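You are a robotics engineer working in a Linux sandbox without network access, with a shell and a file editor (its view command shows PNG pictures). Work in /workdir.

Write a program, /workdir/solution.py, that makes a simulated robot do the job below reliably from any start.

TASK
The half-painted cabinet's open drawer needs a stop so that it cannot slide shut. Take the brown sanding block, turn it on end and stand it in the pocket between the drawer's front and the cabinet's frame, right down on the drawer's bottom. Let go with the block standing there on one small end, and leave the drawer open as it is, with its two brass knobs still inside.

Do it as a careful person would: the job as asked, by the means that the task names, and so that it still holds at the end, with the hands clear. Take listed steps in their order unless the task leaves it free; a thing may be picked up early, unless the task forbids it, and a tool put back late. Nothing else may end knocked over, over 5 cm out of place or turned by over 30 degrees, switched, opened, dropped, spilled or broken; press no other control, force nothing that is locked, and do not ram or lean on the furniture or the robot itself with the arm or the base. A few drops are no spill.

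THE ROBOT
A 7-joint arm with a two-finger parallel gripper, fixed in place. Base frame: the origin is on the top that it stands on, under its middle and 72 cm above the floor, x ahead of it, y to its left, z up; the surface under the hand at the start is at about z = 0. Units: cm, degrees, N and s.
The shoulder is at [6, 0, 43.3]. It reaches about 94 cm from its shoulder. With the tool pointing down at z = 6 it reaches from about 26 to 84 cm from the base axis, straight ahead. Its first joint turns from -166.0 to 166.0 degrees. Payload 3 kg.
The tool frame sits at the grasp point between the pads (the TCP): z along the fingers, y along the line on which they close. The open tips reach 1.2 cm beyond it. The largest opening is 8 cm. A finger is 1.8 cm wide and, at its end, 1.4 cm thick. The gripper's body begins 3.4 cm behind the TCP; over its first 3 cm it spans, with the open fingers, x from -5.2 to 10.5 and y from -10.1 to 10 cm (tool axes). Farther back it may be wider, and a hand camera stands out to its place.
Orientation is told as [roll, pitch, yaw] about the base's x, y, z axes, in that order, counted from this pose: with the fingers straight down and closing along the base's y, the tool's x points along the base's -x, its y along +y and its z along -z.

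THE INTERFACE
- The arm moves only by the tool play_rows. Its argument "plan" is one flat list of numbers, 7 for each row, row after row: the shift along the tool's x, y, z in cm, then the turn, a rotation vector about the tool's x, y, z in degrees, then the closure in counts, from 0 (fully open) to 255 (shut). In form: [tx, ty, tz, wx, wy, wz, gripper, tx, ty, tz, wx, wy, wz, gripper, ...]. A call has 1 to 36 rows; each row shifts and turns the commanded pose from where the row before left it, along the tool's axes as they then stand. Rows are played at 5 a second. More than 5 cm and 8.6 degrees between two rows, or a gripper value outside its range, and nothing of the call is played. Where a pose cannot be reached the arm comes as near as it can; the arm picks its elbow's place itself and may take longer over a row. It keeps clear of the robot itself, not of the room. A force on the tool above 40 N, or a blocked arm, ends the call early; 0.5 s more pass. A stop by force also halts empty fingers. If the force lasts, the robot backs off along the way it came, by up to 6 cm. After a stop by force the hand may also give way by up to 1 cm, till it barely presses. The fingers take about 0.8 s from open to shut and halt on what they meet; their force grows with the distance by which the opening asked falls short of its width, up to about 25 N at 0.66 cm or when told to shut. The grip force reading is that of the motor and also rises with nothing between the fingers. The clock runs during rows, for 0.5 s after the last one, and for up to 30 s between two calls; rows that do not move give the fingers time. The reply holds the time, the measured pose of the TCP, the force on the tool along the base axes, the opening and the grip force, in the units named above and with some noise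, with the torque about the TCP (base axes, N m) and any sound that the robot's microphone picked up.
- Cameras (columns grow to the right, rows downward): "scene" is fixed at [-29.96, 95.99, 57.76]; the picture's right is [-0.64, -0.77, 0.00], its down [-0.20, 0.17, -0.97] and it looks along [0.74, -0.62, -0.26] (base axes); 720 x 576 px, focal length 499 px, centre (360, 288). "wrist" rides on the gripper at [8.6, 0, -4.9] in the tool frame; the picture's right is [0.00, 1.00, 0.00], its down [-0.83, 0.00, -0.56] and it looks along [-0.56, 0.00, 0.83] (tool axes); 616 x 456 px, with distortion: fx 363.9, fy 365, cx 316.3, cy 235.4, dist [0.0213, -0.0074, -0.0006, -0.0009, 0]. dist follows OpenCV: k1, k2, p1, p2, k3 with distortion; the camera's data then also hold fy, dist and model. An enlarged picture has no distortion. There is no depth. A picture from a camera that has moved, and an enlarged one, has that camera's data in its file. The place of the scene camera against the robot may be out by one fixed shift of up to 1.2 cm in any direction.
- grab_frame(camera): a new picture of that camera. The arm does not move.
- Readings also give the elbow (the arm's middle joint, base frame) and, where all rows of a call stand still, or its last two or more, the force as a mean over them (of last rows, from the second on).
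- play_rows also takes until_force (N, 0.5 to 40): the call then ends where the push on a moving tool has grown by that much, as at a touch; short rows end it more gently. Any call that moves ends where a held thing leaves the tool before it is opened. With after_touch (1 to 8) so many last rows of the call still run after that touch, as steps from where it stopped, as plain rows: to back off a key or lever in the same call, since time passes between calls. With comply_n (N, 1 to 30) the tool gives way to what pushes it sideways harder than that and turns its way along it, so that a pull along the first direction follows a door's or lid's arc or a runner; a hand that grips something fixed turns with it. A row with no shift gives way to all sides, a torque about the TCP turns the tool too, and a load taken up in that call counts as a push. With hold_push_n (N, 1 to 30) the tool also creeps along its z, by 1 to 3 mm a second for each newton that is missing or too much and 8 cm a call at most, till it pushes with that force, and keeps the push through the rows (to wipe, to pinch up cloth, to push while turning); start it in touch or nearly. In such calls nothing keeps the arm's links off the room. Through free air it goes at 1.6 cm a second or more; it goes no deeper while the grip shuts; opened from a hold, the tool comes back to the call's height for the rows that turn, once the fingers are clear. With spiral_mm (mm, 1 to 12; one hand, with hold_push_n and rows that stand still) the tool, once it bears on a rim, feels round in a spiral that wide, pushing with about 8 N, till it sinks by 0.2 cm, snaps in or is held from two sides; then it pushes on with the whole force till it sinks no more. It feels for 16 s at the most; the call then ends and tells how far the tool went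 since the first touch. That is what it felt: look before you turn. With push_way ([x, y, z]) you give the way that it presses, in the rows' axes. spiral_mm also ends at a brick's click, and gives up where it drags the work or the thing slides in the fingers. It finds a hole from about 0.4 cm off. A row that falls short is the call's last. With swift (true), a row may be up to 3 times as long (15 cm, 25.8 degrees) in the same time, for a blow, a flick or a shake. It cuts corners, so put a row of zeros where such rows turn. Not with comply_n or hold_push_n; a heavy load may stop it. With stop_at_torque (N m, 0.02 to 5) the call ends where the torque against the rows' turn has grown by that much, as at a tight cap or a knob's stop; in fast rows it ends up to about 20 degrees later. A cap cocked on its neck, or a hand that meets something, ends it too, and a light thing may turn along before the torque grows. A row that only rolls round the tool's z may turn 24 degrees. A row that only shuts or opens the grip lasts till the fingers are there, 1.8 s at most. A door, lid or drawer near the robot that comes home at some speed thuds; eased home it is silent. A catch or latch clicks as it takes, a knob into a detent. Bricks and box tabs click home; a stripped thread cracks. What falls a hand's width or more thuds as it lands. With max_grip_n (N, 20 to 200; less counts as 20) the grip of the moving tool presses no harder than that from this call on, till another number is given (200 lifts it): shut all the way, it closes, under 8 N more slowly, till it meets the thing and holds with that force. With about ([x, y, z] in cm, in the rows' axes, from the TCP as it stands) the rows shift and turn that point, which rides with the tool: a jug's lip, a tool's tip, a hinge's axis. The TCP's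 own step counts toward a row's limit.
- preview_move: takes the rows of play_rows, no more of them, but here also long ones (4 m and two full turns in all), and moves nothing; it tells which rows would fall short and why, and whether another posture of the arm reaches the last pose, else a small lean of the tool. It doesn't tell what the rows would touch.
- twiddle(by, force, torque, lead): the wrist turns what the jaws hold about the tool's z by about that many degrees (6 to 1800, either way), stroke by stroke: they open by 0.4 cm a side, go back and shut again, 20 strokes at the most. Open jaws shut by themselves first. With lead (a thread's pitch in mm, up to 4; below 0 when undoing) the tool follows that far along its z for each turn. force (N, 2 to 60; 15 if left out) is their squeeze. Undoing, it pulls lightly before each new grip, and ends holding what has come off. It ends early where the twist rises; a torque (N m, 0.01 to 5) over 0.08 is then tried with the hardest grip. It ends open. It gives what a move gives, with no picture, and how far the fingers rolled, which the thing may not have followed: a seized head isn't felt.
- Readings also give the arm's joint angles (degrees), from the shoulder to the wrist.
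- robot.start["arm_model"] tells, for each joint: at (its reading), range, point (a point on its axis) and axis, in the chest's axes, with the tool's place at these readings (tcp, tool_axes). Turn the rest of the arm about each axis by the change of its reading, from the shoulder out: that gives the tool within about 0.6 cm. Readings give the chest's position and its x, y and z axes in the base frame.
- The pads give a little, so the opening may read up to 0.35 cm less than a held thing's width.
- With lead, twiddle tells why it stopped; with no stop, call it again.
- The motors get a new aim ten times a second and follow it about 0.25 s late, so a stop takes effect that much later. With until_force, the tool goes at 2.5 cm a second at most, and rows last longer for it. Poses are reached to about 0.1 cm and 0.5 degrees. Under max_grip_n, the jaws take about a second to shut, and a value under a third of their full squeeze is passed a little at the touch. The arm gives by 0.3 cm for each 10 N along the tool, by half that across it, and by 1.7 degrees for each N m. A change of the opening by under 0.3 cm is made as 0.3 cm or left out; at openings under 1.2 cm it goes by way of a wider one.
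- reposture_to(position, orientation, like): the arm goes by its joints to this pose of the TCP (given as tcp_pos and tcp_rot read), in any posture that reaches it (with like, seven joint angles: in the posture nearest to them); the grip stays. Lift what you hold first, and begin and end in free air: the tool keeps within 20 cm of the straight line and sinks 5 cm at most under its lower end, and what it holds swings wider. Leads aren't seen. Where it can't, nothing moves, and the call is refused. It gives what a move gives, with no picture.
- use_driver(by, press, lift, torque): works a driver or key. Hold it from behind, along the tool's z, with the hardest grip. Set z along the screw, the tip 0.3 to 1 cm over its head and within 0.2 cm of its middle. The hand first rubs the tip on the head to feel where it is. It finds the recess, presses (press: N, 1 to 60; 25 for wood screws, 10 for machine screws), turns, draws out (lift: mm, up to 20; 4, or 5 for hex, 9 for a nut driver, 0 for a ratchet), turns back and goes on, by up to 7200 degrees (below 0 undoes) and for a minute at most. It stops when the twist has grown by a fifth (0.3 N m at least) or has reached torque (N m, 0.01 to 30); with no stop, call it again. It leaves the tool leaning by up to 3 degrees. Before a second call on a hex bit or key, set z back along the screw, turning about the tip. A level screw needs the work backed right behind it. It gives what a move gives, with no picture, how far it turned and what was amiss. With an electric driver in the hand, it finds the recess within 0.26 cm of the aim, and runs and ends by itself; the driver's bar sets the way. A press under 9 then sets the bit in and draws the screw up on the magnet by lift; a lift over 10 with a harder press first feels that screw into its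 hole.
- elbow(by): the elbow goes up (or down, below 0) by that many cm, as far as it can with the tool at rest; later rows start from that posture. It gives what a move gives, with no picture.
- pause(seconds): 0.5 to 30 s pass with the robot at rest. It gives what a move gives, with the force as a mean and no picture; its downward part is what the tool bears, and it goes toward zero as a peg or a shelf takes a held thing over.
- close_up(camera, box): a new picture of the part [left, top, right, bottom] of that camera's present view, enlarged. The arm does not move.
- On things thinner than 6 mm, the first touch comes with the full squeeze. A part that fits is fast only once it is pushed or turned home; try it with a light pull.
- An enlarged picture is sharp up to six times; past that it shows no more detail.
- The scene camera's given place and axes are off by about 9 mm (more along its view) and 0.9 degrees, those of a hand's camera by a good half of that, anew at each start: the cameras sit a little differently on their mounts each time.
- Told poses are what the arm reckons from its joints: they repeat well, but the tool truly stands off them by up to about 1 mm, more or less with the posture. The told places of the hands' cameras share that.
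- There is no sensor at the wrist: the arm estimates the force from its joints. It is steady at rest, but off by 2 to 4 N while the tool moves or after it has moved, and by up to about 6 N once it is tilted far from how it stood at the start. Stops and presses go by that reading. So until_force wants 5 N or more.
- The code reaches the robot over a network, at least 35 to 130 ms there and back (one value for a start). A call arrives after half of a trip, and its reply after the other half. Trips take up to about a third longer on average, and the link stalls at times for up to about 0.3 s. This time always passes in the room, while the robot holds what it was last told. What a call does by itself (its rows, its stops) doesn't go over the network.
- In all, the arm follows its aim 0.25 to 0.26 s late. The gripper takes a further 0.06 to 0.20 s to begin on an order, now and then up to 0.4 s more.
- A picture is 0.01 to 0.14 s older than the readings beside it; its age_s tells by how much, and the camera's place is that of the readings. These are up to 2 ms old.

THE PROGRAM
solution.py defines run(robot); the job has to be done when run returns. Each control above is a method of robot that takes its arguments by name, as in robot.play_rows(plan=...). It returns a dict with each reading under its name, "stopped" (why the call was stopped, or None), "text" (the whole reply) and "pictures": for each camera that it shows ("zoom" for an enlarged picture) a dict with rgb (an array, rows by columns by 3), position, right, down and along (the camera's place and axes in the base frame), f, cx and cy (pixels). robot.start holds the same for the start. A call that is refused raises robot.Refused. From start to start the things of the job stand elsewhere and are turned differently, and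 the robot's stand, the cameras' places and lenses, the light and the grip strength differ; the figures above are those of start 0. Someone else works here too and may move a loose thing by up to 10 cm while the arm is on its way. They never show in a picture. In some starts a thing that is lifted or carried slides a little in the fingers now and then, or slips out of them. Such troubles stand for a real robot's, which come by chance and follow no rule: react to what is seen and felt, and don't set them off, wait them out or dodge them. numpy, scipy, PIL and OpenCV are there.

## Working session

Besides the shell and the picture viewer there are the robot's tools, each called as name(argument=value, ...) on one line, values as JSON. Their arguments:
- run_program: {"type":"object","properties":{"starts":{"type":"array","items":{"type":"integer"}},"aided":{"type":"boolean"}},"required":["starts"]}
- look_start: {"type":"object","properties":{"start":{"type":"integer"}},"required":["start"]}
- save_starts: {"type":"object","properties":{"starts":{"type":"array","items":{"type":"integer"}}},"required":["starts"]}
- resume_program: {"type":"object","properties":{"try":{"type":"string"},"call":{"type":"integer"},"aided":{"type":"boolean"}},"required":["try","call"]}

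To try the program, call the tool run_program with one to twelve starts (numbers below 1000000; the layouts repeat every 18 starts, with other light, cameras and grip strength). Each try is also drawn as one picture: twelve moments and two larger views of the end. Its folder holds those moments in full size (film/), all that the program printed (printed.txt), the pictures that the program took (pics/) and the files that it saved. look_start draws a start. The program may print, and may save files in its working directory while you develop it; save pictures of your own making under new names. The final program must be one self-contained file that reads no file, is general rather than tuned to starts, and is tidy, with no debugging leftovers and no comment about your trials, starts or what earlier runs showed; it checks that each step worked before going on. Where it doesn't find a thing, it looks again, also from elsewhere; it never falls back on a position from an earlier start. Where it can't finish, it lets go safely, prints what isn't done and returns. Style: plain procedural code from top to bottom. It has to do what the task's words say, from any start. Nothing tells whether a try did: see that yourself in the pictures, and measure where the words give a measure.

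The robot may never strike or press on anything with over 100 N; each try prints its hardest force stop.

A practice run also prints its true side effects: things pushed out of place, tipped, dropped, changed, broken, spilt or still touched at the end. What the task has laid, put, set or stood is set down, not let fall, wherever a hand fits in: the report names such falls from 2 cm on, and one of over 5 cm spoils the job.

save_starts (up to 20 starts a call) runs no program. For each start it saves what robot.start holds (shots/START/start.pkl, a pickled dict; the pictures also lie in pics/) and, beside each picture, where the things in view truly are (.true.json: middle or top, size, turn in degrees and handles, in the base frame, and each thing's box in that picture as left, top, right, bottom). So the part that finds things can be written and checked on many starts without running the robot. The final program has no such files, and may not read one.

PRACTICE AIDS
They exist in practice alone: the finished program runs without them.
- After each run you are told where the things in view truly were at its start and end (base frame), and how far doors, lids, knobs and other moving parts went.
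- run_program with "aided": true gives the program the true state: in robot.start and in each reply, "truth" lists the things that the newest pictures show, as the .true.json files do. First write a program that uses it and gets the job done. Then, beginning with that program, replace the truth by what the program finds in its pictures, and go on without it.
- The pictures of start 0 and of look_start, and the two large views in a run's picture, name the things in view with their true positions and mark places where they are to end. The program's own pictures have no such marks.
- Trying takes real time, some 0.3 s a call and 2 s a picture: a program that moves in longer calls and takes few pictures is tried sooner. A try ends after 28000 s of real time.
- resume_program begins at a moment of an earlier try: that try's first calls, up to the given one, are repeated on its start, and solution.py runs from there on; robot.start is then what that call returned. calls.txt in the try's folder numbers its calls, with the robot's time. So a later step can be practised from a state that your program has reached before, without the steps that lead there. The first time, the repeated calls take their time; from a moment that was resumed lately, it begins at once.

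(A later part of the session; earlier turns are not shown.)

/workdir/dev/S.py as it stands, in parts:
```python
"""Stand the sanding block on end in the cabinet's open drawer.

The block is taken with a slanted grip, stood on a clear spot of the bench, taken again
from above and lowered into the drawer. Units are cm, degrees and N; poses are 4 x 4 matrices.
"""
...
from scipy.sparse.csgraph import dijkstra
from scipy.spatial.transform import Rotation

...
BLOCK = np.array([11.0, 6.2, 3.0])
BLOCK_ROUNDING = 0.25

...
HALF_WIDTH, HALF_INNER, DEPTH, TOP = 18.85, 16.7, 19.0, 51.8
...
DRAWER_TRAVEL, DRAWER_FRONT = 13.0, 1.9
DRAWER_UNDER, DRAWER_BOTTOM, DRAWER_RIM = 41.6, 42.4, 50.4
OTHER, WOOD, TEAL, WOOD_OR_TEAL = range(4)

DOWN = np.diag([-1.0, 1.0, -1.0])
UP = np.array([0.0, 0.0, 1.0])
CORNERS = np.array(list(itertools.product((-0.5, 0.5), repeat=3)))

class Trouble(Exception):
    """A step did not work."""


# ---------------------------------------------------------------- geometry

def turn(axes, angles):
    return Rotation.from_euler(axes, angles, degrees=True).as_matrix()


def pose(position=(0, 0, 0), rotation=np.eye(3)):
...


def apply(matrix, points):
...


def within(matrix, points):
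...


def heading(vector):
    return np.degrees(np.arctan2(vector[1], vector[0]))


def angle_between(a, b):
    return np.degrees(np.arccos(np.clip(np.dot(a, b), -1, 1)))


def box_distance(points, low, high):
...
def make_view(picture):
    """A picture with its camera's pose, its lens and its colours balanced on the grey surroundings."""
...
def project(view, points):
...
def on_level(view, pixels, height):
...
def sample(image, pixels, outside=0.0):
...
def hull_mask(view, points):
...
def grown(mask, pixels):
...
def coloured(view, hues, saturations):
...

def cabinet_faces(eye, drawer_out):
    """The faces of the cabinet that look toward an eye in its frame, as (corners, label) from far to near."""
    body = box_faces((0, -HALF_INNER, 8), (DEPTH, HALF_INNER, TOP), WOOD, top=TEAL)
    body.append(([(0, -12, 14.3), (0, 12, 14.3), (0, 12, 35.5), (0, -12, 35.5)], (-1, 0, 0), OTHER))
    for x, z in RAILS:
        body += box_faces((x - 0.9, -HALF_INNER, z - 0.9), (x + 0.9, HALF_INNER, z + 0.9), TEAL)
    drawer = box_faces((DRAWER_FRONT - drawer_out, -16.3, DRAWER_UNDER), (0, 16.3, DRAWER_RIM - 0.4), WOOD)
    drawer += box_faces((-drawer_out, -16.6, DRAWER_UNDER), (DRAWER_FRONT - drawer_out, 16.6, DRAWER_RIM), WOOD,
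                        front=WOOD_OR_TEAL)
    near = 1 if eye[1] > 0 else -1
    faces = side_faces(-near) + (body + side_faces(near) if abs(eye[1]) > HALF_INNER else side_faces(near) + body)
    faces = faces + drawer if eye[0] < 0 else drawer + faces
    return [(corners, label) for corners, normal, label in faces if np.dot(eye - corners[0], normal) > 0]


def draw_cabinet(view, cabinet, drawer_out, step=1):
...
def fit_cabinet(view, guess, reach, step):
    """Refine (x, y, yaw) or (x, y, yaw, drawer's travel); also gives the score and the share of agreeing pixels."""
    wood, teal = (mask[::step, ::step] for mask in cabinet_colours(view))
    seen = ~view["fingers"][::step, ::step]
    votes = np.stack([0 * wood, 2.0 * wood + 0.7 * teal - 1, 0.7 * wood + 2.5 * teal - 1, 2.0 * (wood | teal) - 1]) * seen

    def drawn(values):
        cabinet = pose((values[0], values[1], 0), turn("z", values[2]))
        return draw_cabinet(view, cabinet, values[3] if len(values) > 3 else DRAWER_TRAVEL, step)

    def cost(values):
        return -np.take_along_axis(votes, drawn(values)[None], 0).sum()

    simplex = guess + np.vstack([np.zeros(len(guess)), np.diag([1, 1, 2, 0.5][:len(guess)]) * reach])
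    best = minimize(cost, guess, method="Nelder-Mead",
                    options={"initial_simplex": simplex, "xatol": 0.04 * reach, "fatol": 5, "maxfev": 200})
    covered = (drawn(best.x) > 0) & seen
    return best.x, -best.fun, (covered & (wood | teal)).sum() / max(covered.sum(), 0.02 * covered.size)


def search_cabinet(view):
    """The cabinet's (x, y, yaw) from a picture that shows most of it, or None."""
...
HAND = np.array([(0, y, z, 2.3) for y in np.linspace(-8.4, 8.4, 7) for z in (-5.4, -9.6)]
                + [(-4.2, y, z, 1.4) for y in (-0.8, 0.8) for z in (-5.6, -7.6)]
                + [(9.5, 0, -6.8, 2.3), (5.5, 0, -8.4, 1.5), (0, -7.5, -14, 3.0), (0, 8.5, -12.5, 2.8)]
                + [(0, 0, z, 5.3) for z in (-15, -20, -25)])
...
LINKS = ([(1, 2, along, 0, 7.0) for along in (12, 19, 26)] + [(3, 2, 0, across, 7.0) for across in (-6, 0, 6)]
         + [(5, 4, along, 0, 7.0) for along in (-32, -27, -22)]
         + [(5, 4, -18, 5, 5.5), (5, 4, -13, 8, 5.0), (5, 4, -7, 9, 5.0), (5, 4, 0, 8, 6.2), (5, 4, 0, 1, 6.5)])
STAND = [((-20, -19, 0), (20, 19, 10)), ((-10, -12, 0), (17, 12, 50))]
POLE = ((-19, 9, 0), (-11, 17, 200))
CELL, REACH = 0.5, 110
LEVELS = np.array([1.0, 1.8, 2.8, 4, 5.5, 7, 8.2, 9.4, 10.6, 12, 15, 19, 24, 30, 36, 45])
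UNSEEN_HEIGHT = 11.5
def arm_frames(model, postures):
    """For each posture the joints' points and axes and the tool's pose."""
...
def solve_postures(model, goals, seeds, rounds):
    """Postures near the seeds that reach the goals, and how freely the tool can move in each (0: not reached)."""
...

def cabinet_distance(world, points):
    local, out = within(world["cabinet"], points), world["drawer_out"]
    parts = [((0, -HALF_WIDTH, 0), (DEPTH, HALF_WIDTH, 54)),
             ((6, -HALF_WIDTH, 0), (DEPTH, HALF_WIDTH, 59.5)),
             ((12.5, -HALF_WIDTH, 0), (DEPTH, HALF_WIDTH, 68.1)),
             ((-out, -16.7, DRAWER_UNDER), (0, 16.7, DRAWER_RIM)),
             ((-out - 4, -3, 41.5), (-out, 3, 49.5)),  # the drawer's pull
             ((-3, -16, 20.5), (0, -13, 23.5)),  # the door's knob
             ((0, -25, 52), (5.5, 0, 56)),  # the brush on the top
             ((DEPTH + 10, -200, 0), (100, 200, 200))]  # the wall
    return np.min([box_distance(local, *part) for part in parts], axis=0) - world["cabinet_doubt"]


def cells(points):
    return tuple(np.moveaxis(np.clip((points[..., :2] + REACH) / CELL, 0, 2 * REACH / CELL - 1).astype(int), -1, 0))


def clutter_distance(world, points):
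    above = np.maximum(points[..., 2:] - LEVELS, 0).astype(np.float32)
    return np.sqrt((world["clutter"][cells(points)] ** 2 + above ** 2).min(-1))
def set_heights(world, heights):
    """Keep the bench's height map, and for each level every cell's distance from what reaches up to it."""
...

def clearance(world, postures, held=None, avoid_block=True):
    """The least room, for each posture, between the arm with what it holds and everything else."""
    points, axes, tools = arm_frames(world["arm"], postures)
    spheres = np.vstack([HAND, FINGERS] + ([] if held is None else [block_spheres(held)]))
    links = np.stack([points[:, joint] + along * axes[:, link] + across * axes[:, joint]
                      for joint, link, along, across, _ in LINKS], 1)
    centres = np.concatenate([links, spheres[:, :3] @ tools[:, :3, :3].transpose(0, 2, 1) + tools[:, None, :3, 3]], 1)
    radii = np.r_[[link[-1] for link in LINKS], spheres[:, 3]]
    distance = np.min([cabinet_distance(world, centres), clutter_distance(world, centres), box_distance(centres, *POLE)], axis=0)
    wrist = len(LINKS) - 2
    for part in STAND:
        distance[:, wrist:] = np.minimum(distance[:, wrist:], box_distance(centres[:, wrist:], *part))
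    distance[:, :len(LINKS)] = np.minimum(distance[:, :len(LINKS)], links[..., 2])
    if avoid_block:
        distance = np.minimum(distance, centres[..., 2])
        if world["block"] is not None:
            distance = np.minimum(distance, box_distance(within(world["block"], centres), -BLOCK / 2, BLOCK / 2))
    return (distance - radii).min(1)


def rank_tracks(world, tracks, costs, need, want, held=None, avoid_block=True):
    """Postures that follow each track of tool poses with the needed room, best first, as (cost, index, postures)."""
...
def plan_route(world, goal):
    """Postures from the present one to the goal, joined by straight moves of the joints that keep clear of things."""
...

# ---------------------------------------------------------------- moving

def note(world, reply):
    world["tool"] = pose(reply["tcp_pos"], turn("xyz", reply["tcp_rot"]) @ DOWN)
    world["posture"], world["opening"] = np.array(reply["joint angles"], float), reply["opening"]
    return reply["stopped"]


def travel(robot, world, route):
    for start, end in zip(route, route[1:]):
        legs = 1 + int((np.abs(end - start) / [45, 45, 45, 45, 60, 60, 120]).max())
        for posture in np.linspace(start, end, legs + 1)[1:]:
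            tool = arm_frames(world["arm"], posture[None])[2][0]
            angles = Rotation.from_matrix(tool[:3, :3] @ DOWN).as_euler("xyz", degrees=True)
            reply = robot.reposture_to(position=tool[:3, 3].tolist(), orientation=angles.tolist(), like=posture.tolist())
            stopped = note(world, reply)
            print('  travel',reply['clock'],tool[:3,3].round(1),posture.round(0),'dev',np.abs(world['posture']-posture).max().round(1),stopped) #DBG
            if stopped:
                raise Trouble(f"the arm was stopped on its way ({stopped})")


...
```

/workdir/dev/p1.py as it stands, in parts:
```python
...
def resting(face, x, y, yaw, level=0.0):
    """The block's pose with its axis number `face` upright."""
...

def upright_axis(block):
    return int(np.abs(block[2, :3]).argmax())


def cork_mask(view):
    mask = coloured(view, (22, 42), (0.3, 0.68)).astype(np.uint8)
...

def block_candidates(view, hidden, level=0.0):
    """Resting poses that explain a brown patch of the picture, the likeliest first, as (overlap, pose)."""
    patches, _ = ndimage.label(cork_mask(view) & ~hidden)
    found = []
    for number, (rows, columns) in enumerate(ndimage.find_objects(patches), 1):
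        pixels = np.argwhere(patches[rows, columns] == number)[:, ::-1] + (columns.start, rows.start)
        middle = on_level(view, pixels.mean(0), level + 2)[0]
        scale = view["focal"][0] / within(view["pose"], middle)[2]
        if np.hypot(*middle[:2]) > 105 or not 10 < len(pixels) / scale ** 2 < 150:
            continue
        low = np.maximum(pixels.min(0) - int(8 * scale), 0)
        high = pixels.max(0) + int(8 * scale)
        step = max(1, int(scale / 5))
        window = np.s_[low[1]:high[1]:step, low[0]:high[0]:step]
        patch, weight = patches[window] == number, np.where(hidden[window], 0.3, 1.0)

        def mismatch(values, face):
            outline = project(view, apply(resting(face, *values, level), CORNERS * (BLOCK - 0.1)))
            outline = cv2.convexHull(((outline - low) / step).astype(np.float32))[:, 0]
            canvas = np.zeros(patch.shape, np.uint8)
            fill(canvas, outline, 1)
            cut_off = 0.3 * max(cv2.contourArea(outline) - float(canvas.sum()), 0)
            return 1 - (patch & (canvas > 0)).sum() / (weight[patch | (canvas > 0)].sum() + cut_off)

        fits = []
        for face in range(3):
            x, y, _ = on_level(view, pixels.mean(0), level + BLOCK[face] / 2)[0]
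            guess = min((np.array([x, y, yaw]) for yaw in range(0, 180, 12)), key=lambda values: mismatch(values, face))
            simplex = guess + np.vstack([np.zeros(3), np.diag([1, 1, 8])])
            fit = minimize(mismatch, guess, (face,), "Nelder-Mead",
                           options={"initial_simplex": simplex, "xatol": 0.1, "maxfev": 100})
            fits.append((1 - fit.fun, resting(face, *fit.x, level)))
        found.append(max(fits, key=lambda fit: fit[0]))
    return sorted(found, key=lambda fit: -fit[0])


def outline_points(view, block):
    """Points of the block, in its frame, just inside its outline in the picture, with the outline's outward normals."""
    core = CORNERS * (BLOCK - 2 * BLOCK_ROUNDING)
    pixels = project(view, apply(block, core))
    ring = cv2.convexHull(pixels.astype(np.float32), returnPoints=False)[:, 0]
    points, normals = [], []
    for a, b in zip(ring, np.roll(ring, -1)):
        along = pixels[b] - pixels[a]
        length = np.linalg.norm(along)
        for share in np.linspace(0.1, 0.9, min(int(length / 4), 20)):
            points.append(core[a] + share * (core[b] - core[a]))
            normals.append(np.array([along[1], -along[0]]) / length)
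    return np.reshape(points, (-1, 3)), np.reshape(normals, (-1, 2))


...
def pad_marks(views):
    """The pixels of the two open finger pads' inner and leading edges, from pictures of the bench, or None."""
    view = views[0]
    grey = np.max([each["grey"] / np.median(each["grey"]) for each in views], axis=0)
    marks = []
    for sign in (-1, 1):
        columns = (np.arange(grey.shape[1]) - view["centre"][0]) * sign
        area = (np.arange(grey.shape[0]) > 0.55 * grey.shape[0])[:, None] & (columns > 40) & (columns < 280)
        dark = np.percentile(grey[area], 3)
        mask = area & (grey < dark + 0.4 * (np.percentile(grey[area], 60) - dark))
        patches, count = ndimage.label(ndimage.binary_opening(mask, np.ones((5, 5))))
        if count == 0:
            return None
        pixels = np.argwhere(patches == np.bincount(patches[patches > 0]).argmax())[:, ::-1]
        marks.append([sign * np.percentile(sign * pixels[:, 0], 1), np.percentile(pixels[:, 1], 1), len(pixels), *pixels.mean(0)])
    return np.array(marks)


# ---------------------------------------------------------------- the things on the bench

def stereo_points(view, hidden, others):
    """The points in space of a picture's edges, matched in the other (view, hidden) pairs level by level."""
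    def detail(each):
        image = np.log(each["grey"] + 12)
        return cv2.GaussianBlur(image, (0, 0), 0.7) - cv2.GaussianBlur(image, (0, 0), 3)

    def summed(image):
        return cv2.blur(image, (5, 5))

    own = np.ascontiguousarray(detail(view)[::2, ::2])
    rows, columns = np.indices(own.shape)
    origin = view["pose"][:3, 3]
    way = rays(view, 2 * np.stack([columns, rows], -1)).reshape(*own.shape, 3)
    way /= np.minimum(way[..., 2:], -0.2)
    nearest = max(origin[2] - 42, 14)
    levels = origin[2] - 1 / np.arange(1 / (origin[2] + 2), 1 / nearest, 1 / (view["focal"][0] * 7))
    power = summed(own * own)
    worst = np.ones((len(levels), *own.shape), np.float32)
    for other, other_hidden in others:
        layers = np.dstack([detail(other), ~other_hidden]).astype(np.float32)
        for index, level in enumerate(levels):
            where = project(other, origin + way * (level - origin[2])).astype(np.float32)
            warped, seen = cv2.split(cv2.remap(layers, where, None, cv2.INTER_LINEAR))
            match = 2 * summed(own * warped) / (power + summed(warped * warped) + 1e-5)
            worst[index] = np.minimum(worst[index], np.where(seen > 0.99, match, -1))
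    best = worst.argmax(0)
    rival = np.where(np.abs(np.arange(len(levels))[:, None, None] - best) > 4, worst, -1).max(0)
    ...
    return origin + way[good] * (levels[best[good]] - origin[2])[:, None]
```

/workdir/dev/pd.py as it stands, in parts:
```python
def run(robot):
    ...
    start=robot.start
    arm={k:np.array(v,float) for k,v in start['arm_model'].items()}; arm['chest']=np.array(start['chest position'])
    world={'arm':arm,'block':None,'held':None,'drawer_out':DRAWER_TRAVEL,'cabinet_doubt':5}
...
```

View /workdir/pics/a.png

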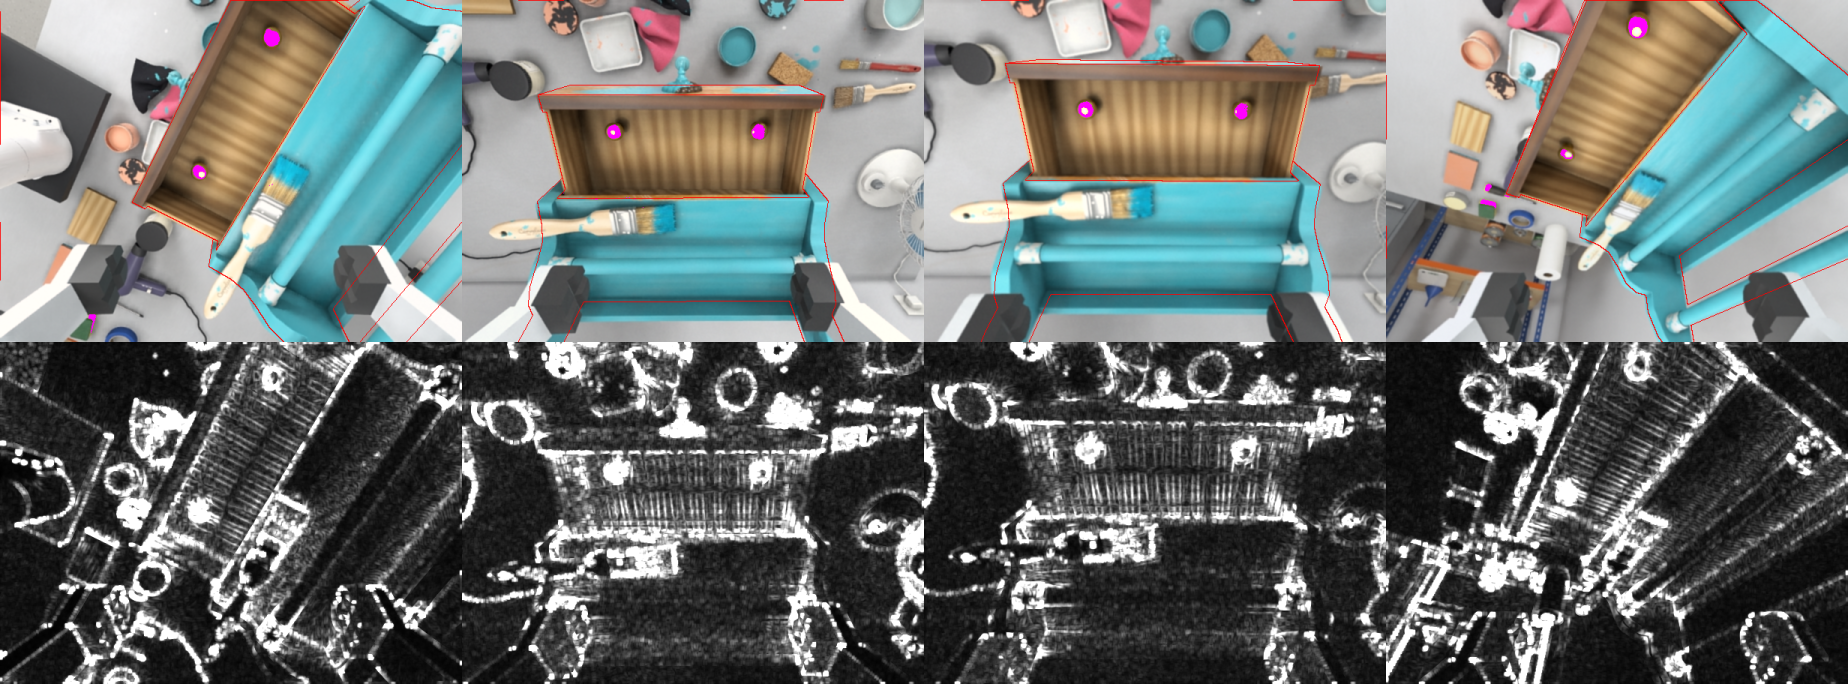

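```bash
cd /workdir/dev; python3 - <<'E'
s=open('p0.py').read()
s=s.replace("BLOCK_ROUNDING = 0.25","BLOCK_ROUNDING = 0.2")
s=s.replace('''def heading(vector):''','''def nudge(values):
    """The pose of a shift and a rotation vector, given as six numbers."""
    return pose(values[:3], Rotation.from_rotvec(values[3:6], degrees=True).as_matrix())


def raised(matrix, height):
    return pose(height * UP) @ matrix


def difference(a, b):
    """How far two poses are apart, in cm and in degrees."""
    return (np.linalg.norm(a[:3, 3] - b[:3, 3]),
            np.degrees(Rotation.from_matrix(a[:3, :3].T @ b[:3, :3]).magnitude()))


def heading(vector):''')
s=s.replace('''def angle_between(a, b):
    return np.degrees(np.arccos(np.clip(np.dot(a, b), -1, 1)))
''','''def wrapped(angle, period=360):
    return (angle + period / 2) % period - period / 2


def lean(vector):
    """The angle of a unit vector from straight down."""
    return np.degrees(np.arccos(np.clip(-vector[2], -1, 1)))
''')
open('p0.py','w').write(s)

s=open('p1.py').read()
a=s.index('def outline_points');b=s.index('# ---------------------------------------------------------------- the things on the bench')
s=s[:a]+'''def outline_pixels(view, block, points, normals):
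    placed = apply(block, points)
    return project(view, placed) + normals * BLOCK_ROUNDING * view["focal"][0] / within(view["pose"], placed)[:, 2:]


def block_edges(view, hidden, block, reach):
    """Edges near the block's expected outline, as (points of the block, normals, pixels), and how many were sought."""
    core = CORNERS * (BLOCK - 2 * BLOCK_ROUNDING)
    corners = project(view, apply(block, core))
    ring = cv2.convexHull(corners.astype(np.float32), returnPoints=False)[:, 0]
    points, normals = [], []
    for a, b in zip(ring, np.roll(ring, -1)):
        along = corners[b] - corners[a]
        length = np.linalg.norm(along)
        for share in np.linspace(0.1, 0.9, min(1 + int(length / 4), 20)):
            points.append(core[a] + share * (core[b] - core[a]))
            normals.append(np.array([along[1], -along[0]]) / length)
    points, normals = np.array(points), np.array(normals)
    offsets = np.arange(-reach, reach, 0.5)[:, None] * normals[:, None]
    probes = outline_pixels(view, block, points, normals)[:, None] + offsets
    brown = np.clip((view["rgb"][..., 0] - view["rgb"][..., 2]) / (view["grey"] + 10), 0, 0.6)
    drop = -ndimage.gaussian_filter1d(sample(brown, probes), 2, axis=1, order=1)
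    pixels = probes[np.arange(len(points)), drop.argmax(1)]
    in_sight = sample(hidden.astype(np.float32), probes, 1.0).max(1) < 0.5
    found = in_sight & (drop.max(1) > 0.025)
    return (points[found], normals[found], pixels[found]), in_sight.sum()


def edge_errors(view, block, edges):
    points, normals, pixels = edges
    return ((outline_pixels(view, block, points, normals) - pixels) * normals).sum(1)


def speckle(view, hidden, block):
    """How speckled the picture is where the block should be: cork is, plain wood is not."""
    inside = hull_mask(view, apply(block, CORNERS * (BLOCK - 1.2))) & ~hidden
    grain = cv2.cornerMinEigenVal(np.log(view["grey"] + 12).astype(np.float32), 5)
    return np.sqrt(max(np.median(grain[inside]), 0)) if inside.any() else 0.0


def refine_block(view, hidden, place):
    """Fit (face, x, y, yaw) to the block's edges; gives it with the edges, or None where no block is there."""
    face, *values = place
    scale = view["focal"][0] / max(within(view["pose"], resting(*place)[:3, 3])[2], 8)
    for reach in (1.2, 0.6, 0.35):
        edges, sought = block_edges(view, hidden, resting(face, *values), 3 + reach * scale)
        if len(edges[0]) < 20:
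            return None
        fit = least_squares(lambda trial: edge_errors(view, resting(face, *trial), edges), values,
                            loss="cauchy", f_scale=0.3 * reach * scale, x_scale=(1, 1, 10))
        values = fit.x
    close = np.abs(fit.fun) < 1 + 0.2 * scale
    log('refine',face,np.round(values,2),close.sum(),sought,round(speckle(view, hidden, resting(face, *values)),3)) #DBG
    if close.sum() < 0.55 * sought or speckle(view, hidden, resting(face, *values)) < 0.019:
        return None
    return (face, *values), tuple(part[close] for part in edges)


def corrected(world, view):
    """A wrist view with the camera where it truly sits, and with the fingers marked."""
    view = {**view, "pose": view["told"] @ nudge(world["mount"])}
    finger = np.array([(x, view["opening"] / 2 + y, z) for x in (-1.1, 1.1)
                       for y, z in ((0, 1.2), (1.4, 1.2), (0, -0.9), (1, -3.4), (2.8, -3.4), (2.8, -2.2))])
    fingers = hull_mask(view, apply(view["tool"], finger)) | hull_mask(view, apply(view["tool"], finger * (1, -1, 1)))
    return {**view, "fingers": grown(fingers, 12 if mount_known(world) else 50)}


def hidden_part(world, view):
    cabinet = draw_cabinet(view, world["cabinet"], world["drawer_out"]) > 0
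    return grown(cabinet, 8) | view["fingers"]


def mount_known(world):
    """Whether the block, at one place, was seen from sides different enough to tell how the camera sits."""
    return any(difference(spot["sights"][0][0]["told"], view["told"])[1] > 50
               for spot in world["spots"] for view, _ in spot["sights"])


def adjust(spots, mount):
    """Fit the camera's mount and the block's places to all sights; also gives the worst sight's error in pixels."""
    def errors(values):
        return [edge_errors({**view, "pose": view["told"] @ nudge(values)}, resting(spot["place"][0], *place), edges)
                for spot, place in zip(spots, values[6:].reshape(-1, 3)) for view, edges in spot["sights"]]

    values = np.concatenate([mount] + [spot["place"][1:] for spot in spots])
    values = least_squares(lambda trial: np.concatenate(errors(trial) + [trial[:3] / 0.4, trial[3:6] / 0.25]), values,
                           loss="soft_l1").x
    spots = [{**spot, "place": (spot["place"][0], *place)} for spot, place in zip(spots, values[6:].reshape(-1, 3))]
    return spots, values[:6], max(np.abs(error).mean() for error in errors(values))


def sight_block(world, view):
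    """Look for the block on the bench in a wrist view, and learn its place and the camera's mount from it."""
    hidden = hidden_part(world, view)
    last = world["spots"][-1] if world["block"] is not None and world["spots"] else None
    guesses = [place for overlap, place in block_candidates(view, hidden)[:3] if overlap > 0.45]
    for face, x, y, yaw in guesses + ([last["place"]] if last else []):
        if last:
            yaw = last["place"][3] + wrapped(yaw - last["place"][3], 180)
        found = refine_block(view, hidden, (face, x, y, yaw))
        if found:
            break
    else:
        world["block"] = None
        return False
    place, edges = found
    readings = [world["spots"] + [{"place": place, "sights": [(view, edges)]}]]
    if last and np.less(difference(resting(*place), resting(*last["place"])), (3, 4)).all():
        readings.insert(0, world["spots"][:-1] + [{**last, "sights": last["sights"] + [(view, edges)]}])
    for spots in readings:
        spots, mount, error = adjust(spots, world["mount"])
        log('adjust',len(spots),np.round(spots[-1]['place'],2),mount.round(2),round(error,2)) #DBG
        if error < 1.2:
            break
    world.update(spots=spots, mount=mount, block=resting(*spots[-1]["place"]))
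    return True


# ---------------------------------------------------------------- following the block by its speckles

def face_marks(view, block, margin):
    """For each face that is in good view, its speckles as (points in the block's frame, descriptors)."""
    marks = {}
    eye = within(block, view["pose"][:3, 3])
    shade = np.log(view["grey"] + 12)
    for axis, side in itertools.product(range(3), (-1, 1)):
        normal, across, down = np.roll(np.eye(3), -axis, axis=0)
        middle = side * normal * BLOCK / 2
        if side * normal @ (eye - middle) < 0.2 * np.linalg.norm(eye - middle):
            continue
        corner = middle - (across + down) * (BLOCK / 2 + margin)
        steps = np.array([across, down]) / 24
        columns, rows = np.meshgrid(*(np.arange((BLOCK @ way + 2 * margin) * 24) for way in (across, down)))
        pixels = project(view, apply(block, corner + np.stack([columns, rows], -1) @ steps))
        usable = ~grown(sample(view["fingers"].astype(np.float32), pixels, 1.0) > 0.5, 4)
        image = sample(shade, pixels, float(np.median(shade)))
        image = np.clip(128 + 350 * (image - cv2.GaussianBlur(image, (0, 0), 10)), 0, 255).astype(np.uint8)
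        keys, descriptors = cv2.SIFT_create(nfeatures=1500).detectAndCompute(image, usable.astype(np.uint8))
        if len(keys) > 10:
            marks[axis, side] = corner + np.array([key.pt for key in keys]) @ steps, descriptors
    return marks


def match_block(view, marks, guess):
    """The pose near the guess at which the picture shows the block's known speckles, or None."""
    points, pixels = [], []
    for face, (seen, descriptors) in face_marks(view, guess, 2.5).items():
        if face not in marks:
            continue
        pairs = [best for best, second in cv2.BFMatcher().knnMatch(marks[face][1], descriptors, k=2)
                 if best.distance < 0.8 * second.distance]
        if len(pairs) < 10:
            continue
        known, now = marks[face][0][[pair.queryIdx for pair in pairs]], seen[[pair.trainIdx for pair in pairs]]
        _, agree = cv2.findHomography(np.delete(known, face[0], 1), np.delete(now, face[0], 1), cv2.RANSAC, 0.08)
        if agree is not None and agree.sum() >= 10:
            points.extend(known[agree[:, 0] > 0])
            pixels.extend(project(view, apply(guess, now[agree[:, 0] > 0])))
    if len(points) < 12:
        return None
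    fit = least_squares(lambda trial: np.r_[(project(view, apply(guess @ nudge(trial), points)) - pixels).ravel(), trial / 30],
                        np.zeros(6), loss="soft_l1")
    log('match',len(points),fit.x.round(2),np.abs(fit.fun).mean().round(2)) #DBG
    return guess @ nudge(fit.x) if np.abs(fit.fun).mean() < 1.5 else None


def follow_block(view, marks, guess):
    """The block's pose, where it may have swung or tipped from the guess about the line between the fingers."""
    for swing in (0, -25, 25, -50, 50, -75, 75):
        swung = view["tool"] @ pose(rotation=turn("y", swing)) @ np.linalg.inv(view["tool"]) @ guess
        block = match_block(view, marks, swung)
        if block is not None:
            return block if difference(block, swung)[1] < 3 else match_block(view, marks, block)
    return None


'''+s[b:]
s=s.replace('''def block_candidates(view, hidden, level=0.0):
    """Resting poses that explain a brown patch of the picture, the likeliest first, as (overlap, pose)."""''','''def block_candidates(view, hidden):
    """Places that explain a brown patch of the picture, the likeliest first, as (overlap, (face, x, y, yaw))."""''')
s=s.replace("level + 2)[0]","2)[0]").replace("resting(face, *values, level)","resting(face, *values)").replace("level + BLOCK[face] / 2)[0]","BLOCK[face] / 2)[0]").replace("resting(face, *fit.x, level)))","(face, *fit.x)))")
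s=s.replace("not 10 < len(pixels) / scale ** 2 < 150","not 10 < len(pixels) / scale ** 2 < 250")
s=s.replace('''def upright_axis(block):
    return int(np.abs(block[2, :3]).argmax())


''','')
a=s.index("    best = worst.argmax(0)")
s=s[:a]+'''    best = np.clip(worst.argmax(0), 1, len(levels) - 2)
    below, peak, above = (worst[best + shift, rows, columns] for shift in (-1, 0, 1))
    rival = np.where(np.abs(np.arange(len(levels))[:, None, None] - best) > 4, worst, -1).max(0)
    good = (peak > 0.7) & (peak > rival + 0.1) & (np.abs(own) > 0.015) & ~hidden[::2, ::2]
    between = np.clip((above - below) / np.maximum(4 * peak - 2 * above - 2 * below, 1e-3), -0.5, 0.5)
    heights = np.interp((best + between)[good], np.arange(len(levels)), levels)
    return origin + way[good] * (heights - origin[2])[:, None]


def map_bench(world, views):
    """Enter what three parallel wrist views show on the bench, the block apart, in the height map."""
    views = [corrected(world, view) for view in views]
    masks = [hidden_part(world, view) for view in views]
    block = apply(world["block"], CORNERS * BLOCK)
    pairs = [(view, mask | grown(hull_mask(view, block), 8)) for view, mask in zip(views, masks)]
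    points = np.concatenate([stereo_points(*pair, pairs[:index] + pairs[index + 1:]) for index, pair in enumerate(pairs)])
    points = points[cKDTree(points).query_ball_point(points, 1.0, return_length=True) > 14]
    grid = (np.moveaxis(np.indices(world["heights"].shape), 0, -1) + 0.5) * CELL - REACH
    seen = np.ones(grid.shape[:2], bool)
    for (view, mask), height in itertools.product(zip(views, masks), (0, UNSEEN_HEIGHT)):
        pixels = project(view, np.dstack([grid, np.full(seen.shape, height)]))
        seen &= sample(mask.astype(np.float32), pixels, 1.0) < 0.5
    heights = np.where(seen, 0, world["heights"])
    np.maximum.at(heights, cells(points), points[:, 2])
    set_heights(world, heights)
    seen[cells(points)] = False
    world["bare"] = CELL * cv2.distanceTransform(seen.astype(np.uint8), cv2.DIST_L2, 5)


def find_knobs(world, view):
    """The brass knobs that a view shows in the drawer, as (x, y) in the cabinet's frame."""
    patches, count = ndimage.label(ndimage.binary_fill_holes(coloured(view, (42, 65), (0.35, 1.1)) & ~view["fingers"]))
    knobs = []
    for number in np.flatnonzero(np.bincount(patches.ravel())[1:] > 40) + 1:
        pixels = np.argwhere(patches == number)[:, ::-1]
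        middle = on_level(view, pixels.mean(0), DRAWER_BOTTOM + 2)[0]
        area = len(pixels) * (within(view["pose"], middle)[2] / view["focal"][0]) ** 2
        x, y, _ = within(world["cabinet"], middle)
        if 1.5 < area < 15 and -world["drawer_out"] < x < 4 and abs(y) < 16:
            knobs.append((x, y))
    return knobs
'''
s=s.replace("(origin[2] + 2)","(origin[2] + 3)")
open('p1.py','w').write(s)

s=open('p0.py').read()
s=s.replace("from scipy.spatial.transform","from scipy.spatial import cKDTree\nfrom scipy.spatial.transform")
s=s.replace("OTHER, WOOD, TEAL, WOOD_OR_TEAL = range(4)","WOOD, TEAL, WOOD_OR_TEAL, MIRROR = 1, 2, 3, 4").replace("(-1, 0, 0), OTHER)","(-1, 0, 0), MIRROR)")
s=s.replace("    votes = np.stack([0 * wood, 2.0 * wood + 0.7 * teal - 1, 0.7 * wood + 2.5 * teal - 1, 2.0 * (wood | teal) - 1]) * seen","    votes = seen * np.stack([0 * wood, 2.0 * wood + 0.7 * teal - 1, 0.7 * wood + 2.5 * teal - 1,\n                             2.0 * (wood | teal) - 1, 0 * wood])")
s=s.replace("covered = (drawn(best.x) > 0) & seen","covered = np.isin(drawn(best.x), (WOOD, TEAL, WOOD_OR_TEAL)) & seen")
s=s.replace('''class Trouble''','''LOG=[] #DBG
def log(*a): LOG.append(' '.join(str(x) for x in a)) #DBG
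class Trouble''')
open('p0.py','w').write(s)

s=open('p2.py').read()
s=s.replace("STAND = [((-20, -19, 0), (20, 19, 10)), ((-10, -12, 0), (17, 12, 50))]\nPOLE = ((-19, 9, 0), (-11, 17, 200))","STAND = [((-22, -13, 0), (17, 24, 10)), ((-10, -12, 0), (17, 12, 50))]\nPOLE = ((-21, 14, 0), (-13, 23, 200))")
s=s.replace("30, 36, 45])","30, 36, 45, 70])")
a=s.index("def cabinet_distance");b=s.index("def cells")
s=s[:a]+'''def cabinet_distance(world, points):
    if world["cabinet"] is None:
        return np.full(points.shape[:-1], np.inf)
    local, out = within(world["cabinet"], points), world["drawer_out"]
    parts = [((0, -HALF_WIDTH, 0), (DEPTH, HALF_WIDTH, 53.3)),
             ((5, -HALF_WIDTH, 0), (DEPTH, HALF_WIDTH, 59.5)),
             ((12.5, -HALF_WIDTH, 0), (DEPTH, HALF_WIDTH, 68.1)),
             ((-out, -HALF_INNER, DRAWER_UNDER), (0, HALF_INNER, DRAWER_BOTTOM + 2.6)),
             ((-out, -HALF_INNER, DRAWER_UNDER), (DRAWER_FRONT - out, HALF_INNER, DRAWER_RIM)),
             ((-out, -HALF_INNER, DRAWER_UNDER), (0, -15.3, DRAWER_RIM)),
             ((-out, 15.3, DRAWER_UNDER), (0, HALF_INNER, DRAWER_RIM)),
             ((-out - 4, -3, 41.5), (-out, 3, 49.5)),  # the drawer's pull
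             ((-3, -16, 20.5), (0, -13, 23.5)),  # the door's knob
             ((0, -12, 52), (5.5, -3, 54.4)), ((0, -25, 52), (5.5, -12, 56)),  # the brush on the top
             ((DEPTH + 10, -200, 0), (100, 200, 200))]  # the wall
    return np.min([box_distance(local, *part) for part in parts], axis=0) - world["cabinet_doubt"]


'''+s[b:]
s=s.replace('''    if avoid_block:
        distance = np.minimum(distance, centres[..., 2])
        if world["block"] is not None:
            distance = np.minimum(distance, box_distance(within(world["block"], centres), -BLOCK / 2, BLOCK / 2))
    return (distance - radii).min(1)''','''    if at_work:
        scrapes = (centres[..., 2] - radii)[:, :len(LINKS) + len(HAND)].min(1) < 0.8
        return np.where(scrapes, -1, (distance - radii).min(1))
    distance = np.minimum(distance, centres[..., 2])
    if world["block"] is not None:
        distance = np.minimum(distance, box_distance(within(world["block"], centres), -BLOCK / 2, BLOCK / 2))
    return (distance - radii).min(1)''')
s=s.replace('''    """The least room, for each posture, between the arm with what it holds and everything else."""''','''    """The least room, for each posture, between the arm with what it holds and everything else.

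    At work the hand may be round the block and just above the bench.
    """''')
s=s.replace("avoid_block=True","at_work=False").replace("avoid_block","at_work")
a=s.index("# ---------------------------------------------------------------- moving")
s=s[:a].rstrip()+"\n"
open('p2.py','w').write(s)
E
cat > p3.py <<'E'


# ---------------------------------------------------------------- moving and looking

def note(world, reply):
    """Keep a reply's readings; gives why the call was stopped, if it was."""
    world["tool"] = pose(reply["tcp_pos"], turn("xyz", reply["tcp_rot"]) @ DOWN)
    world["posture"], world["opening"] = np.array(reply["joint angles"], float), reply["opening"]
    log('   @',reply['clock'],reply['tcp_pos'],reply['tcp_rot'],reply['ft_force'],reply['opening'],reply['grasp_force'],reply['stopped'],[l for l in reply['text'].split('\n') if l.split(':')[0] not in ('clock','tcp_pos','tcp_rot','ft_force','wrist_torque','opening','grasp_force','joint angles','elbow','chest position','chest axes',"joints allow a turn about the tool's z of")]) #DBG
    return reply["stopped"]


def travel(robot, world, route):
    for start, end in zip(route, route[1:]):
        legs = 1 + int((np.abs(end - start) / [40, 40, 40, 40, 60, 60, 120]).max())
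        for posture in np.linspace(start, end, legs + 1)[1:]:
            tool = arm_frames(world["arm"], posture[None])[2][0]
            angles = Rotation.from_matrix(tool[:3, :3] @ DOWN).as_euler("xyz", degrees=True)
            reply = robot.reposture_to(position=tool[:3, 3].tolist(), orientation=angles.tolist(), like=posture.tolist())
            stopped = note(world, reply)
            log('travel',posture.round(0),'dev',np.abs(world['posture']-posture).max().round(1),'elbow',np.linalg.norm(np.diff(arm_frames(world['arm'],np.array([posture,world['posture']]))[0][:,3:5],axis=0),axis=2).round(1),'room',clearance(world,world['posture'][None],world['held']).round(1)) #DBG
            if stopped:
                raise Trouble(f"the arm was stopped on its way ({stopped})")


def go_to_best(robot, world, ranked, aim):
    """Go to the start of the best track to which there is a way; gives its index and postures."""
    for _, index, postures, *_ in ranked[:6]:
        route = plan_route(world, postures[0])
        log('go',aim,len(ranked),index,_,None if route is None else len(route)) #DBG
        if route is not None:
            travel(robot, world, route)
            return index, postures
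    raise Trouble(f"there is no clear way to {aim}")


def glide(robot, world, goal, step=1.5, **stops):
    """Move the tool straight to the goal; gives why it was stopped, if it was."""
    rotation, shift = world["tool"][:3, :3], goal[:3, 3] - world["tool"][:3, 3]
    twist = Rotation.from_matrix(rotation.T @ goal[:3, :3]).as_rotvec(degrees=True)
    count = min(36, 1 + int(max(np.linalg.norm(shift) / step, np.linalg.norm(twist) / 3)))
    plan = []
    for row in range(count):
        axes = rotation @ Rotation.from_rotvec(twist * row / count, degrees=True).as_matrix()
        plan += [*(shift @ axes / count).tolist(), *(twist / count).tolist(), world["grip"]]
    log('glide',goal[:3,3].round(2),Rotation.from_matrix(goal[:3, :3] @ DOWN).as_euler("xyz", degrees=True).round(1),stops) #DBG
    return note(world, robot.play_rows(plan=plan, **stops))


def rise(robot, world, height):
    stopped = glide(robot, world, raised(world["tool"], height))
    if stopped:
        raise Trouble(f"the hand was stopped as it rose ({stopped})")


def set_grip(robot, world, closure):
    world["grip"] = closure
    note(world, robot.play_rows(plan=[0, 0, 0, 0, 0, 0, closure] * 3))


def room_along(world, goals, held=None):
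    """The least room as the tool moves on through these poses; below zero where it cannot."""
    posture, room = world["posture"][None], np.inf
    for goal in goals:
        posture, freedom = solve_postures(world["arm"], goal[None], posture, 15)
        room = min(room, clearance(world, posture, held, at_work=True)[0] if freedom[0] > 1 else -9)
    return room


def look(robot, world):
    """A wrist view, taken once the arm has settled."""
    note(world, robot.pause(seconds=0.5))
    reply = robot.grab_frame(camera="wrist") #DBG
    for t in reply.get('truth',[]): #DBG
        if t['name']=='sanding block': log('TRUTH',t['centre'],t['yaw'],t['tilt'],t['foot_top_z']) #DBG
    view = make_view(reply["pictures"]["wrist"]) #DBG
#REL    view = make_view(robot.grab_frame(camera="wrist")["pictures"]["wrist"])
    return corrected(world, {**view, "told": view["pose"], "tool": world["tool"], "opening": world["opening"]})


def go_look(robot, world, target, distances, bearings, aim, shifts=((0, 0, 0),)):
    """Wrist views down on the target, one for each shift; bearings maps the camera's possible headings to costs."""
    tracks, costs = [], []
    for (rank, distance), bearing, slant in itertools.product(enumerate(distances), bearings, (10, 20, 30, 42)):
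        axes = turn("z", bearing) @ turn("y", -slant) @ np.array([[0.0, 1, 0], [1, 0, 0], [0, 0, -1]])
        eye = target - distance * axes @ (0, -0.15, 0.99)
        tracks.append([pose(eye + turn("z", bearing) @ shift, axes) @ np.linalg.inv(world["camera"]) for shift in shifts])
        costs.append(bearings[bearing] + 3 * rank + (slant / 20) ** 2)
    _, postures = go_to_best(robot, world, rank_tracks(world, tracks, costs, 2.5, 6, world["held"]), aim)
    views = [look(robot, world)]
    for posture in postures[1:]:
        travel(robot, world, [world["posture"], posture])
        views.append(look(robot, world))
    return views


# ---------------------------------------------------------------- the steps of the job

def place_cabinet(world, values, doubt):
    world.update(cabinet=pose((values[0], values[1], 0), turn("z", values[2])), cabinet_doubt=doubt)


def measure_drawer(world):
    """Fit the cabinet, the drawer and the knobs to the view from above, with what is known of the camera's mount."""
    view = corrected(world, world["drawer_view"])
    values = np.array([*world["cabinet"][:2, 3], heading(world["cabinet"][:3, 0]), world["drawer_out"]])
    for reach in (3, 1):
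        values, _, share = fit_cabinet(view, values, reach, 2)
    log('cabinet',values.round(2),round(share,2)) #DBG
    if share < 0.75 or not DRAWER_FRONT + 5 < values[3] < DRAWER_TRAVEL + 2.5:
        world["drawer_view"] = None
        raise Trouble("the open drawer does not show from above")
    place_cabinet(world, values, 0.3 if mount_known(world) else 2)
    world["drawer_out"] = min(values[3], DRAWER_TRAVEL)
    world["knobs"] = find_knobs(world, view)
    log('knobs',np.round(world['knobs'],1).tolist()) #DBG


def find_cabinet(robot, world):
    """Find the cabinet with the scene camera, else from high up with both cameras, then measure it from above."""
    found = search_cabinet(make_view(robot.grab_frame(camera="scene")["pictures"]["scene"]))
    for bearing in (0, 55, -55, 110, -110):
        if found is not None:
            break
        if world["cabinet"] is None:
            set_heights(world, np.where(np.linalg.norm(cell_places(), axis=2) > 38, LEVELS[-1], UNSEEN_HEIGHT))
        go_to_best(robot, world, [(0, 0, np.array([[bearing, -35.0, 0, 85, 0, 115, 0]]))], "a lookout")
        found = search_cabinet(make_view(robot.grab_frame(camera="scene")["pictures"]["scene"]))
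        if found is None:
            found = search_cabinet(look(robot, world))
    if found is None:
        raise Trouble("the cabinet is not in sight")
    place_cabinet(world, found, 5)
    set_heights(world, np.full(world["heights"].shape, UNSEEN_HEIGHT))
    bearings = {found[2] + swing: (swing / 25) ** 2 for swing in range(-60, 61, 20)}
    world["drawer_view"], = go_look(robot, world, apply(world["cabinet"], (-7, 0, 48)), (36, 42), bearings, "the drawer")
    measure_drawer(world)


def likely_places(robot, world):
    """Where to look for the block: at speckled brown patches in the scene camera, then all round the cabinet."""
    scene = make_view(robot.grab_frame(camera="scene")["pictures"]["scene"])
    cabinet = world["cabinet"]
    x, y, yaw = fit_cabinet(scene, np.array([*cabinet[:2, 3], heading(cabinet[:3, 0])]), 2, 2)[0]
    hidden = grown(draw_cabinet(scene, pose((x, y, 0), turn("z", yaw)), world["drawer_out"]) > 0, 4)
    patches = []
    for overlap, place in block_candidates(scene, hidden)[:3]:
        if overlap > 0.3:
            size = np.array(hidden.shape[::-1])
            corner = np.clip(project(scene, resting(*place)[:3, 3]) - size / 8, 0, 0.75 * size).astype(int)
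            zoom = robot.close_up(camera="scene", box=[*corner.tolist(), *(corner + size // 4).tolist()])
            zoom = make_view(zoom["pictures"]["zoom"])
            grain = speckle(zoom, ~grown(cork_mask(zoom), 2), resting(*place))
            log('patch',round(overlap,2),np.round(place,1),round(grain,3)) #DBG
            patches.append((overlap * min(grain, 0.035), resting(*place)[:3, 3]))
    around = apply(cabinet, [(x, y, 0) for x in (-40, -18, 8) for y in (-55, -28, 0, 28, 55) if x < 0 or y])
    around = sorted((place for place in around if 20 < np.linalg.norm(place) < 95),
                    key=lambda place: np.linalg.norm(place[:2] - world["tool"][:2, 3]))
    return [place for _, place in sorted(patches, key=lambda patch: -patch[0])] + around


def find_block(robot, world):
    """Find the block with the wrist camera."""
    for place in likely_places(robot, world):
        try:
            view, = go_look(robot, world, place, (48, 38, 62), dict.fromkeys(range(0, 360, 30), 0), "a view of the bench")
        except NoWay:
            continue
        if sight_block(world, view):
            return
    raise Trouble("the block is nowhere to be seen on the bench")


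def survey(robot, world):
    """See the block from a new side, which also tells the camera's mount, and map what stands round it."""
    first = heading(world["spots"][-1]["sights"][0][0]["told"][:3, 0]) - 90
    swings = range(0, 360, 30) if mount_known(world) else range(60, 301, 20)
    bearings = {first + swing: 0 if mount_known(world) else 150 / abs(wrapped(swing)) for swing in swings}
    block = world["block"]
    views = go_look(robot, world, block[:3, 3], (55, 46), bearings, "a view of the block",
                    ((0, -3.5, 0), (0, 3.5, 0), (-6, 0, 0)))
    for view in views:
        if not sight_block(world, corrected(world, view)):
            raise Trouble("the block is no longer in sight")
    if not mount_known(world) or difference(block, world["block"])[0] > 4:
        raise Trouble("the block has been moved")
    measure_drawer(world)
    map_bench(world, views)
    world["surveyed"] = True


def grips(block):
    """The ways to take the block by the end that is to be its top, as (cost, slant, the block's pose in the tool)."""
    face = int(np.abs(block[2, :3]).argmax())
    if face == 0:
        slants = {(0, 0): 0.5, (10, 0): 0, (20, 0): 1, (30, 0): 3}
    else:
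        slants = {(45, 180): 0, (40, 180): 0, (35, 180): 1.5, (24, 0): 5, (15, 0): 6, (5, 0): 7}
    ways = []
    for ((slant, roll), cost), flip in itertools.product(slants.items(), (0, 180)):
        if face == 0:
            turned = block @ pose(rotation=turn("zx", (180, flip)))
            forward, inset = turned[:3, 2], np.array([2.4 - BLOCK[0] / 2, 0, 0])
        else:
            turned = block @ pose(rotation=turn("xyz"[face], flip))
            forward, inset = turned[:3, 0], np.array([(2.3 - BLOCK[0] / 2, 1.5, 0), (2.7 - BLOCK[0] / 2, 0, 0.4)][face - 1])
        tool = pose(apply(turned, inset), turn("z", heading(forward)) @ turn("y", -slant) @ DOWN @ turn("z", roll))
        ways.append((cost, (slant, roll), tool, np.linalg.inv(tool) @ turned))
    return ways


def standing(foot, yaw, held):
    """The held block's pose on end at this foot, with the fingers closing across the heading `yaw`."""
    across = np.round(held[1, :3])
    own = np.column_stack([(1, 0, 0), across, np.cross((1, 0, 0), across)])
    return pose(foot + UP * BLOCK[0] / 2, turn("z", yaw) @ turn("y", 90) @ own.T)


def drawer_plans(world, held):
    """Poses for the held block in the pocket, clear of the knobs, and the ranked tracks down to them."""
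    middle = (DRAWER_FRONT - world["drawer_out"]) / 2
    stands, costs = [], []
    for y, swing in itertools.product(range(-8, 9, 2), (0, -12, 12, -24, 24)):
        stand = world["cabinet"] @ standing(np.array([middle, y, DRAWER_BOTTOM]), swing, held)
        gap = knob_gap(world, stand)
        if gap > 1:
            stands.append(stand)
            costs.append((y / 2.5) ** 2 + (swing / 12) ** 2 + max(3.5 - gap, 0) ** 2)
    if not stands or lean((stands[0] @ np.linalg.inv(held))[:3, 2]) > 36:
        return [], []
    tracks = [[raised(stand, height) @ np.linalg.inv(held) for height in (OVER_DRAWER, 5, 0)] for stand in stands]
    return stands, rank_tracks(world, tracks, costs, 1, 2.5, at_work=True)


def knob_gap(world, stand):
    knobs = apply(world["cabinet"], np.reshape([(x, y, stand[2, 3]) for x, y in world["knobs"]], (-1, 3)))
    return box_distance(within(stand, knobs), -BLOCK / 2, BLOCK / 2).min(initial=20) - KNOB_RADIUS


def bench_plans(world, held, home):
    """Poses for the held block on end where it lay or on bare bench close by, and the ranked tracks down to them."""
    feet = [home + (x, y, 0) for x in range(-12, 13, 3) for y in range(-12, 13, 3)]
    chosen = [home]
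    for foot in sorted(feet, key=lambda foot: -world["bare"][cells(foot)]):
        if world["bare"][cells(foot)] > 4 and min(np.linalg.norm(foot - other) for other in chosen) > 6:
            chosen.append(foot)
    stands = [standing(foot, yaw, held) for foot in chosen[:6] for yaw in range(0, 360, 20)]
    costs = []
    for stand in stands:
        again = np.array([apply(tool, HAND[:, :3]) for _, _, tool, _ in grips(stand @ pose(rotation=turn("z", 180)))[2:4]])
        room = (np.minimum(cabinet_distance(world, again), clutter_distance(world, again)) - HAND[:, 3]).min(1).max()
        costs.append(np.linalg.norm(stand[:2, 3] - home[:2]) / 8 + max(4 - room, 0) ** 2)
    tracks = [[raised(stand, height) @ np.linalg.inv(held) for height in (OVER_BENCH, 0)] for stand in stands]
    return stands, rank_tracks(world, tracks, costs, 1, 4, at_work=True)


def rank_grips(world, ways):
    """The ranked tracks down to those grips with which the block can also be set down where it is to go next."""
    tracks = [[raised(tool, height) for height in (OVER_BENCH, 3, 0)] for _, _, tool, _ in ways]
    onward, ranked = {}, []
    for cost, index, *rest in rank_tracks(world, tracks, [way[0] for way in ways], 0.4, 2.5, at_work=True):
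        _, slant, _, held = ways[index]
        if slant not in onward:
            if abs(world["block"][2, 0]) > 0.9:
                _, plans = drawer_plans(world, held)
            else:
                _, plans = bench_plans(world, held, world["block"][:3, 3] * (1, 1, 0))
            onward[slant] = plans[0][0] if plans else np.inf
        if np.isfinite(onward[slant]):
            ranked.append((cost + onward[slant], index, *rest))
    log('onward',{k:round(float(v),1) for k,v in onward.items()}) #DBG
    return sorted(ranked, key=lambda entry: entry[0])


def take_block(robot, world):
    """Come down over the block, shut the fingers on it and lift it."""
    planned = world["block"]
    index, _ = go_to_best(robot, world, rank_grips(world, grips(planned)), "a grip on the block")
    log('grip',grips(planned)[index][1]) #DBG
    for height in (OVER_BENCH - 3, 0):
        if not sight_block(world, look(robot, world)) or np.greater(difference(planned, world["block"]), (1, 5)).any():
            raise Trouble("the block is not where it was")
        _, _, tool, held = grips(world["block"])[index]
        stopped = glide(robot, world, raised(tool, height), 0.5, until_force=9)
        if stopped:
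            raise Trouble(f"the fingers met something on the way to the block ({stopped})")
    set_grip(robot, world, SHUT)
    if abs(world["opening"] + 0.15 - BLOCK @ np.abs(held[1, :3])) > 0.5:
        raise Trouble("the fingers did not close on the block's sides")
    view = look(robot, world)
    held = np.linalg.inv(world["tool"]) @ tool @ held
    log('held',held[:3,3].round(2)) #DBG
    held[1, 3] = 0
    world.update(held=held, marks=face_marks(view, world["tool"] @ held, -0.3), home=world["block"][:3, 3] * (1, 1, 0),
                 taken_at=tool, block=None, width=world["opening"])
    log('marks',{k:len(v[0]) for k,v in world['marks'].items()}) #DBG
    rise(robot, world, OVER_BENCH)


def check_hold(robot, world):
    """See how the block now sits in the fingers; gives the view."""
    view = look(robot, world)
    if world["opening"] < world["width"] - 0.8:
        raise Trouble("the block has slipped out of the fingers")
    block = follow_block(view, world["marks"], world["tool"] @ world["held"])
    if block is None:
        world["marks"] = None
        raise Trouble("the block does not show clearly in the fingers")
    world["held"] = np.linalg.inv(world["tool"]) @ block
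    log('hold',world['held'][:3,3].round(2),'block',block[:3,3].round(2),'lean',lean(block[:3,0]).round(1)) #DBG
    return view


def lower_onto(robot, world, stand):
    """Lower the held block to the pose `stand`, watching it in the fingers, till its foot is felt and seen to be down."""
    for _ in range(10):
        block = world["tool"] @ world["held"]
        height = block[2, 3] - stand[2, 3]
        tool = stand @ np.linalg.inv(world["held"])
        if room_along(world, [raised(tool, height), raised(tool, height / 2), tool]) < 0.3:
            raise Trouble("the block has shifted in the fingers, which leaves the hand no room")
        touched = False
        if np.greater(difference(block, raised(stand, height)), (0.6, 2)).any():
            stopped = glide(robot, world, raised(tool, max(height, 1.5)), 0.5)
        elif height > 2:
            stopped = glide(robot, world, raised(tool, max(height - 6, 1.2)), 0.5, until_force=9)
        else:
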